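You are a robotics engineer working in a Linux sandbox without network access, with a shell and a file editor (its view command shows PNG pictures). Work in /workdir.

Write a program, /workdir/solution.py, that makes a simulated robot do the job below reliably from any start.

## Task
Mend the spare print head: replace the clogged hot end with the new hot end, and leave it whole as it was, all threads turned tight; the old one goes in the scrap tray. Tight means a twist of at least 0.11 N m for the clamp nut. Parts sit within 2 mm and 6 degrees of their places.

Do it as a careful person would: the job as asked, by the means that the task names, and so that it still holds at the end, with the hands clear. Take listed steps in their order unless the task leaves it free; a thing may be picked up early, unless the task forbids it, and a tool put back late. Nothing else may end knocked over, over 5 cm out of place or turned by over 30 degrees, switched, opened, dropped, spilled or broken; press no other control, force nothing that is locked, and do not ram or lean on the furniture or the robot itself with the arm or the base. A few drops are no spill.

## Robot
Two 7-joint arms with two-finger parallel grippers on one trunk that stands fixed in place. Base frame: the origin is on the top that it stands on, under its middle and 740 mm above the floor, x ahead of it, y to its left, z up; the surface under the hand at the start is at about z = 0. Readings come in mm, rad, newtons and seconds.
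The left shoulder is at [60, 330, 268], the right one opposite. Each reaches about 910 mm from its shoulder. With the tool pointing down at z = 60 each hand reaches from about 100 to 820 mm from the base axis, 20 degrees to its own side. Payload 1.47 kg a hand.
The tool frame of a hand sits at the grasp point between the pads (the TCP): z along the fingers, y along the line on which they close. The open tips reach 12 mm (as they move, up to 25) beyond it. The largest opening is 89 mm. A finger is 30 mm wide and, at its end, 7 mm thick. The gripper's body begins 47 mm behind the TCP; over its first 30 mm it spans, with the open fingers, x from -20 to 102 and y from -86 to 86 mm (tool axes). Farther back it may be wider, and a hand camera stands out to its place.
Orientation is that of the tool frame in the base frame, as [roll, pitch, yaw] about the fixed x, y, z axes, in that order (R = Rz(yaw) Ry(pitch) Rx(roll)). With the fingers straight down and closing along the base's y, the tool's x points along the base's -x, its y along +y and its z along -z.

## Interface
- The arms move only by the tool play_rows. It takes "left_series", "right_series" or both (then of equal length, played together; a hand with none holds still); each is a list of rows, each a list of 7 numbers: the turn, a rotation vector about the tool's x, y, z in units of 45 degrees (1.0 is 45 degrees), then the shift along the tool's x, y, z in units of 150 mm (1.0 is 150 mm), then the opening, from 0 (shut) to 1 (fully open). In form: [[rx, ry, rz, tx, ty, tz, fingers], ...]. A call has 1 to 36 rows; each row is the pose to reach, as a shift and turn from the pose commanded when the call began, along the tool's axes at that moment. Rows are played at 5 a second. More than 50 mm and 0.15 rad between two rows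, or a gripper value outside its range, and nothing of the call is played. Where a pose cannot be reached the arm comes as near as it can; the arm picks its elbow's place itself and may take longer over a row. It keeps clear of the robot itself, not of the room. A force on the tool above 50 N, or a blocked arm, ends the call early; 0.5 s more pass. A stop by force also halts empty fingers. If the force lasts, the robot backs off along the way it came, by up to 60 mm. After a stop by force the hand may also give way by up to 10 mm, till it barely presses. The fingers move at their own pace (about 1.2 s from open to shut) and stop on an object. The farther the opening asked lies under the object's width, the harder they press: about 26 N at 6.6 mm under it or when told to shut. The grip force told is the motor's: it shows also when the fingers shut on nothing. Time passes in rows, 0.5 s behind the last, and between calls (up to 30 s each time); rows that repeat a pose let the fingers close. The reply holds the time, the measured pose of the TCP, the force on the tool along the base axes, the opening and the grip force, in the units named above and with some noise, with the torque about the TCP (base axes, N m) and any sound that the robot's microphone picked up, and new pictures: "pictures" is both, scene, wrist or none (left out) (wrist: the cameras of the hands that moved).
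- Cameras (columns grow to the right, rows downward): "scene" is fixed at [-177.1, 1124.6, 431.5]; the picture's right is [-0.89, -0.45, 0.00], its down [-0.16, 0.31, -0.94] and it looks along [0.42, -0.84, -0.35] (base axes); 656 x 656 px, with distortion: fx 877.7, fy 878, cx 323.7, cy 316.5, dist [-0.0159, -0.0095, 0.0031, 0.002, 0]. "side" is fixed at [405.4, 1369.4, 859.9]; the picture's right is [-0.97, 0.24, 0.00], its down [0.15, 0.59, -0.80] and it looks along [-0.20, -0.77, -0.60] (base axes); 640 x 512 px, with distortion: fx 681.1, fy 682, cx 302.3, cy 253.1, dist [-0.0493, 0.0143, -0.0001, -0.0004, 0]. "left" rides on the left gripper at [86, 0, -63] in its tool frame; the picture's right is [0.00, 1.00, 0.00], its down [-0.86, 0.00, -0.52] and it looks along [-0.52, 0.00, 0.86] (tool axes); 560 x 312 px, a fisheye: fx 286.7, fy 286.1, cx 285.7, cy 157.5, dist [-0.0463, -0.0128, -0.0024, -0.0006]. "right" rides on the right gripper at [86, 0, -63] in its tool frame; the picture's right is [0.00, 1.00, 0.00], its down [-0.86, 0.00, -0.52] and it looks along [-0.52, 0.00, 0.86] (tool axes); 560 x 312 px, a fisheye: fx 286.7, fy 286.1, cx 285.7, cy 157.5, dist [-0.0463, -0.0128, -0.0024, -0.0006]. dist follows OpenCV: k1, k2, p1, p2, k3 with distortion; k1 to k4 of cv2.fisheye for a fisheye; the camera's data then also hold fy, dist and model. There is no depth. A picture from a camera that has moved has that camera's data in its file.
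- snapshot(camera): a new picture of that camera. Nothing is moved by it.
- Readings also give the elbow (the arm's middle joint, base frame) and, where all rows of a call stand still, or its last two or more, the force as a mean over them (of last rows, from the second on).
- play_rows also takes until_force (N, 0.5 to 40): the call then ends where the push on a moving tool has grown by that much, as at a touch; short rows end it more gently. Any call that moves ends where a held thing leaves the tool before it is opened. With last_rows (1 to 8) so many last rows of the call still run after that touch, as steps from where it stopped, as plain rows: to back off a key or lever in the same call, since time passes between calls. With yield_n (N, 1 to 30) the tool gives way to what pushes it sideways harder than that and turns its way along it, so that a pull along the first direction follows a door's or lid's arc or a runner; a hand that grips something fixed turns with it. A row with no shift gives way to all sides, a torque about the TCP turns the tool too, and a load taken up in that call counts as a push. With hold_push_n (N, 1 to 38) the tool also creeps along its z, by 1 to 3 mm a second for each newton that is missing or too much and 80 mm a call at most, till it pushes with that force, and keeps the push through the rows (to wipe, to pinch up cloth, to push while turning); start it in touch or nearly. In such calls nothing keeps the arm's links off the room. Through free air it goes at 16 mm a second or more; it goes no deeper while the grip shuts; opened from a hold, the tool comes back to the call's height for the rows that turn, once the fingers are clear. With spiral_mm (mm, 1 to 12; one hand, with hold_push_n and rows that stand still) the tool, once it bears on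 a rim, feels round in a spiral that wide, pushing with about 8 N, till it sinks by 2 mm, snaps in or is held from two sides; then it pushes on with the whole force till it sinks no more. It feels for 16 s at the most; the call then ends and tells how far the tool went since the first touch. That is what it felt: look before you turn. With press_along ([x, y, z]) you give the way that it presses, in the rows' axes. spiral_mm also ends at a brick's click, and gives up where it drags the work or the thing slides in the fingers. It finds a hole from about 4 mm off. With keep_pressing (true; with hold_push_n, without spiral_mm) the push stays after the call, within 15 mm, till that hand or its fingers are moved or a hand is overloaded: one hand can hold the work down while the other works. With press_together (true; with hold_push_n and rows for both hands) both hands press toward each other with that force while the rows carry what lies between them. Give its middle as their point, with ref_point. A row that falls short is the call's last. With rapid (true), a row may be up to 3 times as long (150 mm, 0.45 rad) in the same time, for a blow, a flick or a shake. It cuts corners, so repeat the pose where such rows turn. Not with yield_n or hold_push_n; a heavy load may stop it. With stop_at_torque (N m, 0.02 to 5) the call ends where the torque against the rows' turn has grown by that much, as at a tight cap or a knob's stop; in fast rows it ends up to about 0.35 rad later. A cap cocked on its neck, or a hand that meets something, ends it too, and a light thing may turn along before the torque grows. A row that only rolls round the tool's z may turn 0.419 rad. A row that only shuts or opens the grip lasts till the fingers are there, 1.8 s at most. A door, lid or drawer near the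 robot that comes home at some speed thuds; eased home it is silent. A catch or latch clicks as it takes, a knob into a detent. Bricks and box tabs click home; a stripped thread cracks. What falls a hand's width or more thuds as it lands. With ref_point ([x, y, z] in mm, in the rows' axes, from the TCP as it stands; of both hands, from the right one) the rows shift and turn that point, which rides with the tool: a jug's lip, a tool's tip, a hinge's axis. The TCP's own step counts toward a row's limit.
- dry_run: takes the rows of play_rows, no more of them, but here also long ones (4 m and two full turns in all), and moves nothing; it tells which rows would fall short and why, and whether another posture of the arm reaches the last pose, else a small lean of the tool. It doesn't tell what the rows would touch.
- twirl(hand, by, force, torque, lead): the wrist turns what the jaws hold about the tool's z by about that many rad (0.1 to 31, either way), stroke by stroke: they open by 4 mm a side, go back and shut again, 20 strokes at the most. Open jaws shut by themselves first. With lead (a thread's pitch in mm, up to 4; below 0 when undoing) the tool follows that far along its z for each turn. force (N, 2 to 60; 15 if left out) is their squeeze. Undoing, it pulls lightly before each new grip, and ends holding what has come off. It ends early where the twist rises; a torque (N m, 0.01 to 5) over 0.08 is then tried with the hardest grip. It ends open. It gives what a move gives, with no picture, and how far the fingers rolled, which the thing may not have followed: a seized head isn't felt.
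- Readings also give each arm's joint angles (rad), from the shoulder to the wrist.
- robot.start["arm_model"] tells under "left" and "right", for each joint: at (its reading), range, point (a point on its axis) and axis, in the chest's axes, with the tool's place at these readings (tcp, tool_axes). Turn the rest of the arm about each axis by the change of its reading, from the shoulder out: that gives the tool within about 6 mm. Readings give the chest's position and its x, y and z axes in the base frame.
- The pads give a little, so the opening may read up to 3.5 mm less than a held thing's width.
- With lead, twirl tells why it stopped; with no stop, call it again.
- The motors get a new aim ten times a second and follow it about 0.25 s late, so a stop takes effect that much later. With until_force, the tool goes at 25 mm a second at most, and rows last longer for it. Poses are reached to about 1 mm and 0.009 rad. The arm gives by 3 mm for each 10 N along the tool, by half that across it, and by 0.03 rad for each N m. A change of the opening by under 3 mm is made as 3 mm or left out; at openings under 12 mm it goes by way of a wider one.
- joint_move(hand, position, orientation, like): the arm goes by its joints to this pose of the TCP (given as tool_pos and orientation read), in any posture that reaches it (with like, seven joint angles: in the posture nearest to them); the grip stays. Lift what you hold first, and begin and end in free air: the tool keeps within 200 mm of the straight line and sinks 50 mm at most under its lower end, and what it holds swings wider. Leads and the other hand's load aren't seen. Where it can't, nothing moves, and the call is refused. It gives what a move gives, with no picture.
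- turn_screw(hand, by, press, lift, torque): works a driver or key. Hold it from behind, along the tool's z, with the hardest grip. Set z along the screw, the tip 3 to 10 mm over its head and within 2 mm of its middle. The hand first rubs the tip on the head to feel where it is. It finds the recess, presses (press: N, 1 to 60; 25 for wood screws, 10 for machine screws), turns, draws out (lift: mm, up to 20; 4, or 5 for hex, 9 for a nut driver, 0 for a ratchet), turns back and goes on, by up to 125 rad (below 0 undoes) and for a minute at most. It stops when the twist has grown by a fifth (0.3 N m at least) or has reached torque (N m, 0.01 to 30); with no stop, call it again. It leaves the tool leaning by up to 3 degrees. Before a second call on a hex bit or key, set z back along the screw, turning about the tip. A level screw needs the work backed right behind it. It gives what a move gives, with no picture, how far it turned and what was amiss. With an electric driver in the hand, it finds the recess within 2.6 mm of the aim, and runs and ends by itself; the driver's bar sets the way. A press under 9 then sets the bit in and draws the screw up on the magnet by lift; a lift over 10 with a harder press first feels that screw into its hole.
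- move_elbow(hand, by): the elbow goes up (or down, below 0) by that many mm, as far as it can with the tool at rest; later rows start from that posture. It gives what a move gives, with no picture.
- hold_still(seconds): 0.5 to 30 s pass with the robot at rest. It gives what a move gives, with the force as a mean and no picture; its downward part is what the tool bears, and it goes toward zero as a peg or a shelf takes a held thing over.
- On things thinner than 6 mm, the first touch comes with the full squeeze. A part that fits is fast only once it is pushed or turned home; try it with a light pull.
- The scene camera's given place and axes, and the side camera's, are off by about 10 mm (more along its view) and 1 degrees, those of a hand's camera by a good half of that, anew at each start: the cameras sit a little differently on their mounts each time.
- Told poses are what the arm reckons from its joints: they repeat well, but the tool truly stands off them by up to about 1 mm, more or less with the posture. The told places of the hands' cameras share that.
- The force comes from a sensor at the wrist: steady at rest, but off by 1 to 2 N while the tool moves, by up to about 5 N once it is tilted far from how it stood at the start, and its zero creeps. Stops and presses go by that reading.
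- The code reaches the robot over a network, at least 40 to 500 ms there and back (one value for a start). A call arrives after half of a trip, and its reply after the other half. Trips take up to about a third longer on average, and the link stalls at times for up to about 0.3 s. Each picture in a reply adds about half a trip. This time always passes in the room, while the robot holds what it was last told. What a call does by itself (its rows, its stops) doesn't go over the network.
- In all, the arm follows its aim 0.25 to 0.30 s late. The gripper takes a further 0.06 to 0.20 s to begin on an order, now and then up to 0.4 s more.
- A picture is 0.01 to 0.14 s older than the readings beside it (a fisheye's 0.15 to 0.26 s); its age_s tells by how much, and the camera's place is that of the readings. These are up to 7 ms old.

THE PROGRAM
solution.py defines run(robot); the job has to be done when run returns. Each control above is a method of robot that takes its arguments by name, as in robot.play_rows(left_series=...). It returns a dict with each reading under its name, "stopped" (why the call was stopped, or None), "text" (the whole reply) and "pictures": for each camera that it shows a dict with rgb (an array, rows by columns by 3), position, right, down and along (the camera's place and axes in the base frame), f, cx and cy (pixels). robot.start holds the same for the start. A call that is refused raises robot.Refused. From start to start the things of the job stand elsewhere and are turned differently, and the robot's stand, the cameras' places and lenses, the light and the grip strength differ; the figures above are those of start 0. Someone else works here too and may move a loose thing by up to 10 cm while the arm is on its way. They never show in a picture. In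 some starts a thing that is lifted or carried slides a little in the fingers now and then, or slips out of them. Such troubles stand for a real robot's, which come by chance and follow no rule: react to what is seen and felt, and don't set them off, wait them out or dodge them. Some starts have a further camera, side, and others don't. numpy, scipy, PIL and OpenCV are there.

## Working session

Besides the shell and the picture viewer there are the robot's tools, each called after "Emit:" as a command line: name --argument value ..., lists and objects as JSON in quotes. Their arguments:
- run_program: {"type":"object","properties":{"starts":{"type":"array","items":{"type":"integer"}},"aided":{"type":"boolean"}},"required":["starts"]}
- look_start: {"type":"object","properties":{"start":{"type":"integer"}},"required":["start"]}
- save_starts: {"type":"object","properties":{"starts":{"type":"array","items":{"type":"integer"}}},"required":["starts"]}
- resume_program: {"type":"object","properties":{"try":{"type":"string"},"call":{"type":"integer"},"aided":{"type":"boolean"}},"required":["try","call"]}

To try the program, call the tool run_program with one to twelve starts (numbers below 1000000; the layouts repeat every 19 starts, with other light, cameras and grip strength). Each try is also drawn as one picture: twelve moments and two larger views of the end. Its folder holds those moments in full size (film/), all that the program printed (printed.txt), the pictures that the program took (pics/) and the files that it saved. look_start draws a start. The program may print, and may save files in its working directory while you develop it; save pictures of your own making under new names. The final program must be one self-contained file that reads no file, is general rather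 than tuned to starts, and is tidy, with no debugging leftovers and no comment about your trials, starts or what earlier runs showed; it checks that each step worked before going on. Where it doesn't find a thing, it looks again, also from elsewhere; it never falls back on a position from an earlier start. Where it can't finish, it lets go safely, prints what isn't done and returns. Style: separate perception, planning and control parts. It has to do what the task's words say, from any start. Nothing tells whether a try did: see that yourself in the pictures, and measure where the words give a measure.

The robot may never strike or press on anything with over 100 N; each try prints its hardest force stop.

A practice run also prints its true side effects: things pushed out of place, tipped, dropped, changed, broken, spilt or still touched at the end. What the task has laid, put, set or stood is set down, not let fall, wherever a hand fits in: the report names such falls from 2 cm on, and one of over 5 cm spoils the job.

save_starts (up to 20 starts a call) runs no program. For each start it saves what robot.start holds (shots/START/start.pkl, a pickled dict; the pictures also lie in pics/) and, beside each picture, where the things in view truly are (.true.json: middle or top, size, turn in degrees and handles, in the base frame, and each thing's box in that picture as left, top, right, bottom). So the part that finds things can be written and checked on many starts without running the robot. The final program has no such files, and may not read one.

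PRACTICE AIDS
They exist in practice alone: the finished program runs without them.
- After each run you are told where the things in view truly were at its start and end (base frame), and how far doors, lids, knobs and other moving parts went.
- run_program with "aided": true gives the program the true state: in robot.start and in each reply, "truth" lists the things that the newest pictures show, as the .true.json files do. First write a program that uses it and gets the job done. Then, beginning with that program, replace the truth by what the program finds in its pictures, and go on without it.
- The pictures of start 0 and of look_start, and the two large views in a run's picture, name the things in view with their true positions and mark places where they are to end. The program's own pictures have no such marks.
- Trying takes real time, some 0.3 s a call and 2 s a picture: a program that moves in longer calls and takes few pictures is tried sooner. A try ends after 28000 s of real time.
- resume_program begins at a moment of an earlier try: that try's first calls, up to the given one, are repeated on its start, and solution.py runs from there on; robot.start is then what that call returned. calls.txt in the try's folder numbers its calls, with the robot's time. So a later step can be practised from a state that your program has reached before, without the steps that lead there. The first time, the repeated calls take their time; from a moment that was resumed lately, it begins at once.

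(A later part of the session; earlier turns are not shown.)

View /workdir/v/a.png

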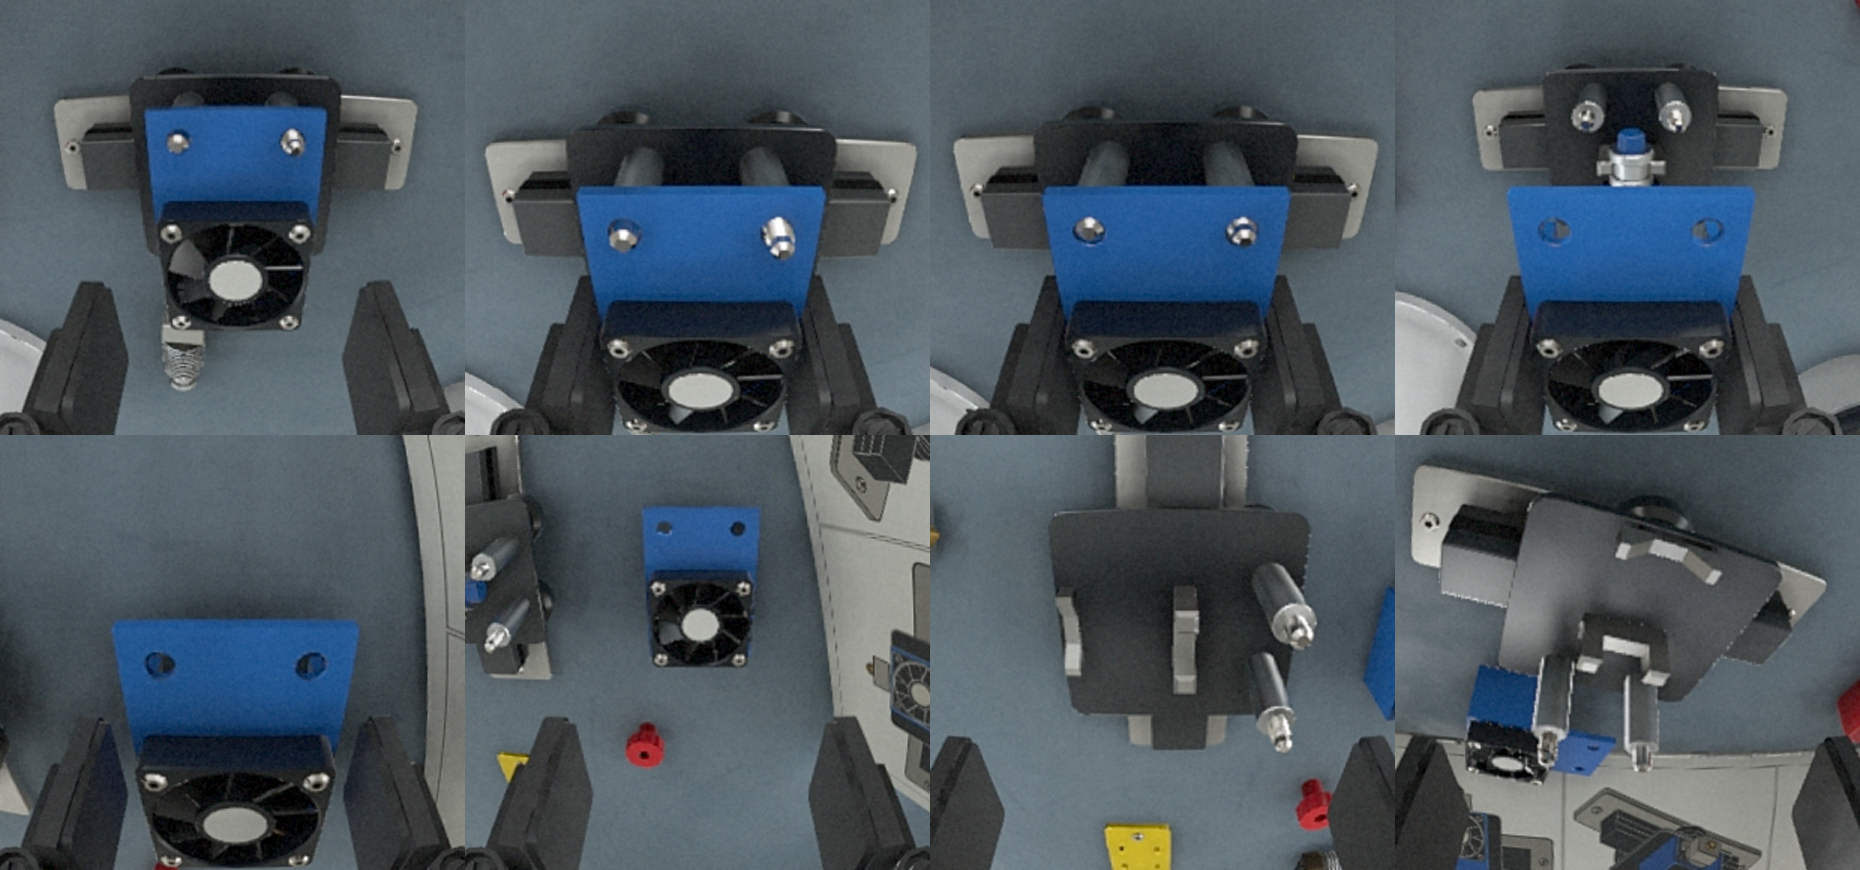

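```bash
cd /workdir; wc -l src/* dev/*.py; cat src/a_head.py src/b0_cam.py
```

```text
   88 src/a_head.py
  106 src/b0_cam.py
   77 src/b1_model.py
   90 src/b2_fit.py
   29 src/b3_map.py
  277 src/c_plan.py
   78 src/d0_arm.py
   98 dev/base.py
   30 dev/cam.py
   21 dev/e1.py
   24 dev/e2.py
   30 dev/e3.py
   29 dev/e4.py
   24 dev/e5.py
   26 dev/e6.py
   36 dev/e7.py
   14 dev/e8.py
   15 dev/e9.py
   54 dev/kin.py
   41 dev/lib.py
   31 dev/ov.py
   15 dev/rect.py
   38 dev/s1.py
   12 dev/t1.py
   18 dev/t2.py
   13 dev/t3.py
    9 dev/t4.py
   15 dev/t5.py
    7 dev/t6.py
 1345 total
"""Replace the clogged hot end of the spare print head.

Lengths are in mm, angles in rad, poses are 4 x 4 matrices in the base frame.
PERCEPTION finds the things in the hand cameras' pictures, PLANNING chooses
postures, routes and places, CONTROL moves the arms and does the job.
"""
import functools
import itertools

import cv2
import numpy as np
from scipy import ndimage
from scipy.sparse import csgraph, csr_matrix
from scipy.spatial import ConvexHull, cKDTree
from scipy.spatial.transform import Rotation


class Trouble(Exception):
    """A step could not be done."""


# =============================================================================
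# GEOMETRY
# =============================================================================

def rot(axis, angle):
    """Rotation matrices about the x (0), y (1) or z (2) axis."""
    angle = np.asarray(angle, float)
    R = np.zeros(angle.shape + (3, 3))
    j, k = (axis + 1) % 3, (axis + 2) % 3
    R[..., axis, axis] = 1
    R[..., j, j] = R[..., k, k] = np.cos(angle)
    R[..., k, j] = np.sin(angle)
    R[..., j, k] = -np.sin(angle)
    return R


def pose(position=(0, 0, 0), R=np.eye(3)):
    T = np.zeros(np.broadcast_shapes(np.shape(position)[:-1], R.shape[:-2]) + (4, 4))
    T[..., :3, :3], T[..., :3, 3], T[..., 3, 3] = R, position, 1
    return T


def shift(x=0.0, y=0.0, z=0.0):
    return pose((x, y, z))


def turn(angle, axis=2):
    return pose(R=rot(axis, angle))


def flat(x, y, z, yaw):
    return pose((x, y, z), rot(2, yaw))


def twist(v):
    """The pose of a shift v[:3] and a rotation vector v[3:]."""
    return pose(v[:3], Rotation.from_rotvec(v[3:]).as_matrix())


def untwist(T):
    return np.r_[T[:3, 3], Rotation.from_matrix(T[:3, :3]).as_rotvec()]


def apply(T, points):
    return np.asarray(points, float) @ T[:3, :3].T + T[:3, 3]


def rotate(R, v):
    return np.einsum('...ij,...j->...i', R, v)


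def transposed(R):
    return np.swapaxes(R, -1, -2)


def yaw_of(T):
    return np.arctan2(T[1, 0], T[0, 0])


def wrap(angle):
    return (angle + np.pi) % (2 * np.pi) - np.pi


inv = np.linalg.inv
norm = np.linalg.norm
DOWN = turn(np.pi, 0)       # a tool that points down, its camera on the +x side


# =============================================================================
# PERCEPTION
# =============================================================================

class Camera:
    """A hand camera: its fisheye lens and its mount on the tool, which each fit of a part refines."""
    MOUNT_ERROR = np.array([6, 6, 6, 0.012, 0.012, 0.012])

    def __init__(self, data, tool):
        self.focal = np.array([data['f'], data['fy']])
        self.centre = np.array([data['cx'], data['cy']])
        self.distortion = np.r_[1, data['dist']][::-1]
        axes = Rotation.from_matrix(np.array([data['right'], data['down'], data['along']]).T).as_matrix()
        self.mount = inv(tool) @ pose(data['position'], axes)
        self.information = np.diag(self.MOUNT_ERROR ** -2.0)
        rows, columns = np.indices(np.shape(data['rgb'])[:2])
        self.field = self.rays(np.dstack([columns, rows])).astype(np.float32)

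    def pixels(self, points):
        """Where points of the camera's frame appear."""
        radius = np.maximum(np.hypot(points[..., 0], points[..., 1]), 1e-9)
        angle = np.minimum(np.arctan2(radius, points[..., 2]), 1.5)
        scale = angle * np.polyval(self.distortion, angle ** 2) / radius
        return self.centre + self.focal * points[..., :2] * scale[..., None]

    def rays(self, pixels):
        plane = (pixels - self.centre) / self.focal
        radius = np.maximum(norm(plane, axis=-1, keepdims=True), 1e-9)
        angle = radius
        for _ in range(10):
            angle = np.minimum(radius / np.polyval(self.distortion, angle ** 2), 1.5)
        return np.concatenate([plane / radius * np.sin(angle), np.cos(angle)], -1)


class Picture:
    """A hand camera's picture, with the tool's pose and the opening when it was taken."""

    def __init__(self, camera, rgb, tool, opening):
        self.camera, self.tool, self.opening = camera, tool, opening
        self.rgb = np.asarray(rgb, np.float32)

    @property
    def eye(self):
        return self.tool @ self.camera.mount

    def pixels(self, points):
        return self.camera.pixels(apply(inv(self.eye), points))

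    def on_level(self, pixels, height):
        """Where the rays of these pixels meet a level plane."""
        rays = self.camera.rays(np.asarray(pixels, float)) @ self.eye[:3, :3].T
        return self.eye[:3, 3] + rays * (height - self.eye[2, 3]) / np.minimum(rays[..., 2:], -0.05)

    def sample(self, layer, points):
        """A layer's values where an array of points (rows, columns, 3) appears; 0 outside the picture."""
        return cv2.remap(layer.astype(np.float32), self.pixels(points).astype(np.float32), None, cv2.INTER_LINEAR)

    def open_view(self):
        """The pixels that show the room: not the dark corners, nor the fingers."""
        mask = (self.camera.field[..., 2] > 0.55).astype(np.uint8)
        for solid in fingers(round(self.opening), 4).solids:
            corners = self.camera.pixels(apply(inv(self.camera.mount), solid.corners))
            cv2.fillConvexPoly(mask, cv2.convexHull(corners.round().astype(np.int32)), 0)
        return mask > 0

    def bench(self):
        """The pixels of bare bench top: smooth regions with the colour of the bluest large one."""
        level = np.log(cv2.GaussianBlur(self.rgb, (0, 0), 1.3) + 8)
        slope = np.hypot(cv2.Sobel(level, cv2.CV_32F, 1, 0), cv2.Sobel(level, cv2.CV_32F, 0, 1)).max(2) / 8
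        smooth = self.open_view & (slope < max(0.028, 3.2 * np.percentile(slope[self.open_view], 25)))
        labels, _ = ndimage.label(ndimage.binary_opening(smooth, iterations=2))
        area = np.bincount(labels.ravel())
        red, green, blue = (np.bincount(labels.ravel(), level[..., c].ravel()) / area for c in range(3))
        area[0] = 0
        blueness, greenness, light = blue - red, 2 * green - red - blue, (red + green + blue) / 3
        large = np.flatnonzero((area > 3000) & (light > np.log(25)) & (light < np.log(190)) & (abs(blueness - 0.3) < 0.3))
        if not len(large):
            return np.zeros(labels.shape, bool)
        best = large[blueness[large].argmax()]
        alike = ((area > 120) & (abs(blueness - blueness[best]) < 0.135) & (abs(greenness - greenness[best]) < 0.08)
                 & (abs(light - light[best]) < 0.9) & (light < np.log(205)))
        return alike[labels]

    def paints(self):
        """How much each pixel looks like each paint, from -1 to 1, judged against the bench nearby."""
        level = np.log(cv2.GaussianBlur(self.rgb, (0, 0), 0.8) + 8)
        weight = self.bench.astype(np.float32)[..., None]
        usual = np.median(level[self.bench], axis=0) if self.bench.any() else np.log([72, 88, 98])
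        nearby = cv2.GaussianBlur(np.dstack([level * weight, weight])[::4, ::4], (0, 0), 5)
        nearby = (nearby[..., :3] + 0.01 * usual) / (nearby[..., 3:] + 0.01)
        red, green, blue = np.moveaxis(level - cv2.resize(nearby, level.shape[1::-1]), -1, 0)
        warm, light = red - blue, (red + green + blue) / 3
        paints = {
            'blue': (-warm - 0.4) / 0.2,
            'red': (red - green - 0.7 - 1.5 * np.maximum(green - blue - 0.2, 0)) / 0.2,
            'black': np.minimum((-light - 0.45) / 0.25, (0.6 - abs(warm - 0.2)) / 0.2),
            'metal': np.minimum.reduce([(warm - 0.11) / 0.07, (0.9 - warm) / 0.2, (light + 0.5) / 0.2,
                                        (red - green + 0.05) / 0.05]),
        }
        return {name: (np.clip(layer, -1, 1) * self.open_view).astype(np.float32) for name, layer in paints.items()}
```

```bash
cd /workdir; cat src/b1_model.py src/b2_fit.py src/b3_map.py
```

```text
class Solid:
    """A convex piece of a thing, in one paint."""

    def __init__(self, corners, paint):
        self.corners, self.paint = np.array(corners, float), paint
        hull = ConvexHull(self.corners)
        self.planes = np.unique(hull.equations.round(5), axis=0)
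        self.edges = []         # point, direction and the normals of the two faces that meet there
        for face, neighbours in enumerate(hull.neighbors):
            for k, other in enumerate(neighbours):
                normals = hull.equations[[face, other], :3]
                if other > face and normals[0] @ normals[1] < 0.9999:
                    a, b = self.corners[np.delete(hull.simplices[face], k)]
                    count = max(1, round(norm(b - a) / 1.6))
                    self.edges += [(a + (b - a) * (i + 0.5) / count, (b - a) / norm(b - a), *normals)
                                   for i in range(count)]

    def depth(self, points):
        return -(points @ self.planes[:, :3].T + self.planes[:, 3]).max(-1)


def block(x, y, z, paint):
    return Solid(list(itertools.product(x, y, z)), paint)


def lathe(axis, profile, paint, centre=(0, 0), sides=24):
    """A turned piece about the x (0) or z (2) axis; the profile lists (place, diameter)."""
    angles = (np.arange(sides) + 0.5) * 2 * np.pi / sides
    rings = [(centre[0] + d / 2 * np.cos(a), centre[1] + d / 2 * np.sin(a), at) for at, d in profile for a in angles]
    return Solid(np.roll(rings, 1 if axis == 0 else 0, axis=1), paint)


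class Model:
    """A thing's shape as convex pieces, with points along its edges."""

    def __init__(self, solids):
        self.solids = solids
        self.corners = np.vstack([solid.corners for solid in solids])
        edges, paints = [], []
        for solid in solids:
            own = np.array(solid.edges)
            for other in solids:
                if other is not solid:
                    own = own[other.depth(own[:, 0]) < (-0.05 if other.paint == solid.paint else 0.05)]
            edges.append(own)
            paints += [solid.paint] * len(own)
        self.edges, self.edge_paints = np.vstack(edges), np.array(paints)

    def hides(self, eye, points):
        """Which points lie behind the thing, seen from eye."""
        rays = points - eye
        end = 1 - 0.5 / norm(rays, axis=-1)
        hidden = np.zeros(len(points), bool)
        for solid in self.solids:
            slope = rays @ solid.planes[:, :3].T + 1e-9
            cut = -(solid.planes[:, :3] @ eye + solid.planes[:, 3]) / slope
            enter, leave = np.where(slope < 0, cut, 0).max(1), np.where(slope > 0, cut, np.inf).min(1)
            hidden |= enter + 0.002 < np.minimum(leave, end)
        return hidden

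    def visible_edges(self, eye):
        """Indices of the edge points on outlines and sharp creases that eye can see."""
        facing = np.einsum('nfi,ni->nf', self.edges[:, 2:], eye - self.edges[:, 0]) > 0
        sharp = (self.edges[:, 2] * self.edges[:, 3]).sum(-1) < 0.5
        drawn = np.flatnonzero((facing[:, 0] != facing[:, 1]) | (facing[:, 0] & sharp))
        return drawn[~self.hides(eye, self.edges[drawn, 0])]


@functools.cache
def fingers(opening, slack):
    """The two fingers and their knuckles in the tool frame."""
    tip, half = tip_reach(opening), opening / 2
    return Model([block((-15 - slack, 15 + slack), (side * (half - slack), side * (half + thick + slack)),
                        (-70, end + slack), 'black')
                  for side in (1, -1) for thick, end in ((7, tip), (15, tip - 10), (32, tip - 40))])


class Sighting:
    """A thing's pose in one picture, from fitting its edges to the picture's."""
    FLOOR = np.diag(np.square([0.15, 0.15, 0.15, 0.003, 0.003, 0.002]))     # what no fit does better than

    def __init__(self, model, picture, guess, spread, reaches=(5, 3.5, 2.5, 2, 1.5), screens=()):
        self.model, self.picture = model, picture
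        self.seen = expected = inv(picture.eye) @ guess         # the pose in the camera's frame
        self.screens = [(fingers(round(picture.opening), 0), picture.tool), *screens]
        prior = np.diag(np.asarray(spread, float) ** -2.0)
        self.information, self.support = np.zeros((6, 6)), 0.0
        for reach in reaches:
            points, normals, targets, weights = self.match(reach)
            if len(points) < 15:
                return
            for _ in range(4):
                gaps = ((self.project(points) - targets) * normals).sum(-1)
                moved = [((self.project(apply(twist(step), points)) - targets) * normals).sum(-1) for step in 1e-4 * np.eye(6)]
                J = (np.array(moved) - gaps) / 1e-4
                trust = weights / (1 + (gaps / (0.3 * reach)) ** 2) ** 2
                self.information = (J * trust) @ J.T
                pull = (J * trust) @ gaps + prior @ untwist(inv(expected) @ self.seen)
                self.seen = self.seen @ twist(-np.linalg.solve(self.information + prior, pull))
        self.support = float(np.mean(weights * (abs(gaps) < 0.8)))      # the share of edges that the picture bears out
        self.information = self.information @ inv(np.eye(6) + self.FLOOR @ self.information)

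    @property
    def pose(self):
        return self.picture.eye @ self.seen

    def project(self, points):
        return self.picture.camera.pixels(apply(self.seen, points))

    def match(self, reach):
        """For each visible edge point: its normal in the picture, and the best edge within reach along it."""
        picture, placed = self.picture, self.pose
        shown = self.model.visible_edges(inv(self.seen)[:3, 3])
        for screen, at in self.screens:
            shown = shown[~screen.hides(apply(inv(at), picture.eye[:3, 3]), apply(inv(at) @ placed, self.model.edges[shown, 0]))]
        pixels = self.project(self.model.edges[shown, 0])
        inside = ((pixels > 6) & (pixels < np.array(picture.rgb.shape[1::-1]) - 7)).all(-1)
        shown, pixels = shown[inside], pixels[inside]
        points, directions, first, second = np.moveaxis(self.model.edges[shown], 1, 0)
        if not len(points):
            return points, pixels, pixels, np.zeros(0)
        along = self.project(points + 0.1 * directions) - pixels
        spacing = norm(along, axis=-1) / 0.1
        along /= 0.1 * spacing[:, None]
        normals = along[:, ::-1] * (1, -1)
        normals *= np.sign(((self.project(points + 0.1 * (first + second)) - pixels) * normals).sum(-1))[:, None]

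        offsets = np.arange(-reach - 1, reach + 1.1, 0.5)
        grid = (pixels[:, None] + offsets[:, None] * normals[:, None]).astype(np.float32)
        profile = np.mean([cv2.remap(picture.rgb, grid + np.float32(k * along[:, None]), None, cv2.INTER_CUBIC)
                           for k in (-1.2, 0, 1.2)], axis=0)
        change = (profile[:, :-2] - profile[:, 2:]) / (profile.mean((1, 2))[:, None, None] + 25)
        strength = norm(change, axis=-1)
        for paint, colour in (('blue', (-1.6, 0, 1)), ('red', (1, -1, -0.3))):
            own = self.model.edge_paints[shown] == paint
            strength[own] *= np.clip(0.35 + (change[own] @ colour) / (strength[own] + 1e-6), 0.35, 1.3)
        offsets = offsets[1:-1]
        peaks = (strength[:, 1:-1] >= strength[:, :-2]) & (strength[:, 1:-1] > strength[:, 2:])
        best = 1 + (peaks * np.sqrt(strength[:, 1:-1]) * np.exp(-0.5 * (offsets[1:-1] / reach) ** 2)).argmax(1)
        a, b, c = (strength[np.arange(len(best)), best + k] for k in (-1, 0, 1))
        found = offsets[best] + 0.25 * np.clip((a - c) / np.minimum(a - 2 * b + c, -1e-6), -1, 1)
        weights = peaks.any(1) * np.clip((b - 0.06) / 0.12, 0, 1)
        return points, normals, pixels + found[:, None] * normals, weights


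def fuse(sightings, guess, spread, calibrate=False):
    """The pose that fits several sightings by one camera; to calibrate, the camera's mount is fitted too."""
    camera = sightings[0].picture.camera
    prior = np.r_[spread, camera.MOUNT_ERROR if calibrate else np.full(6, 1e-6)] ** -2.0

    def misfit(s, v):
        return untwist(inv(s.picture.tool @ camera.mount @ twist(v[6:]) @ s.seen) @ guess @ twist(v[:6]))

    v = np.zeros(12)
    for step in range(6):
        H, pull = np.diag(prior), prior * v
        for s in sightings:
            gap = misfit(s, v)
            J = np.array([misfit(s, v + d) - gap for d in 1e-4 * np.eye(12)]) / 1e-4
            trust = 1 / (1 + gap @ s.information @ gap / 40) if step > 1 else 1
            H += trust * J @ s.information @ J.T
            pull += trust * J @ s.information @ gap
        v -= np.linalg.solve(H, pull)
    camera.mount = camera.mount @ twist(v[6:])
    return guess @ twist(v[:6])


class BenchMap:
    """Where the bench top has been seen bare, on a grid; and the outline within which no wall stands."""
    CELL = 4.0
    CORNER = np.array([-500.0, -950.0])

    def __init__(self, robot_spheres):
        rows, columns = np.indices((350, 475))
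        self.cells = np.dstack([self.CORNER[0] + self.CELL * rows, self.CORNER[1] + self.CELL * columns, 0 * rows])
        self.bare = np.zeros(rows.shape, bool)
        self.pictures = []
        compass = np.array([(np.cos(a), np.sin(a)) for a in np.arange(8) * np.pi / 4])
        self.robot = (robot_spheres[:, None, :2] + robot_spheres[:, None, 3:] * compass).reshape(-1, 2)

    def add(self, picture):
        self.pictures.append(picture)
        near = norm(self.cells[..., :2] - picture.eye[:2, 3], axis=-1) < 1.5 * picture.eye[2, 3]
        self.bare |= near & (picture.sample(picture.bench, self.cells) > 0.9)

    def top(self):
        """Points of the bench top, without stray patches."""
        labels, _ = ndimage.label(ndimage.binary_opening(self.bare, iterations=3))
        area = np.bincount(labels.ravel())
        area[0] = 0
        return self.cells[area[labels] * self.CELL ** 2 > 12000][:, :2]

    def outline(self):
        """Half planes (nx, ny, offset) round the bench and the robot as it stood: a room has no wall in there."""
        return ConvexHull(np.vstack([self.robot, self.top()])).equations
```

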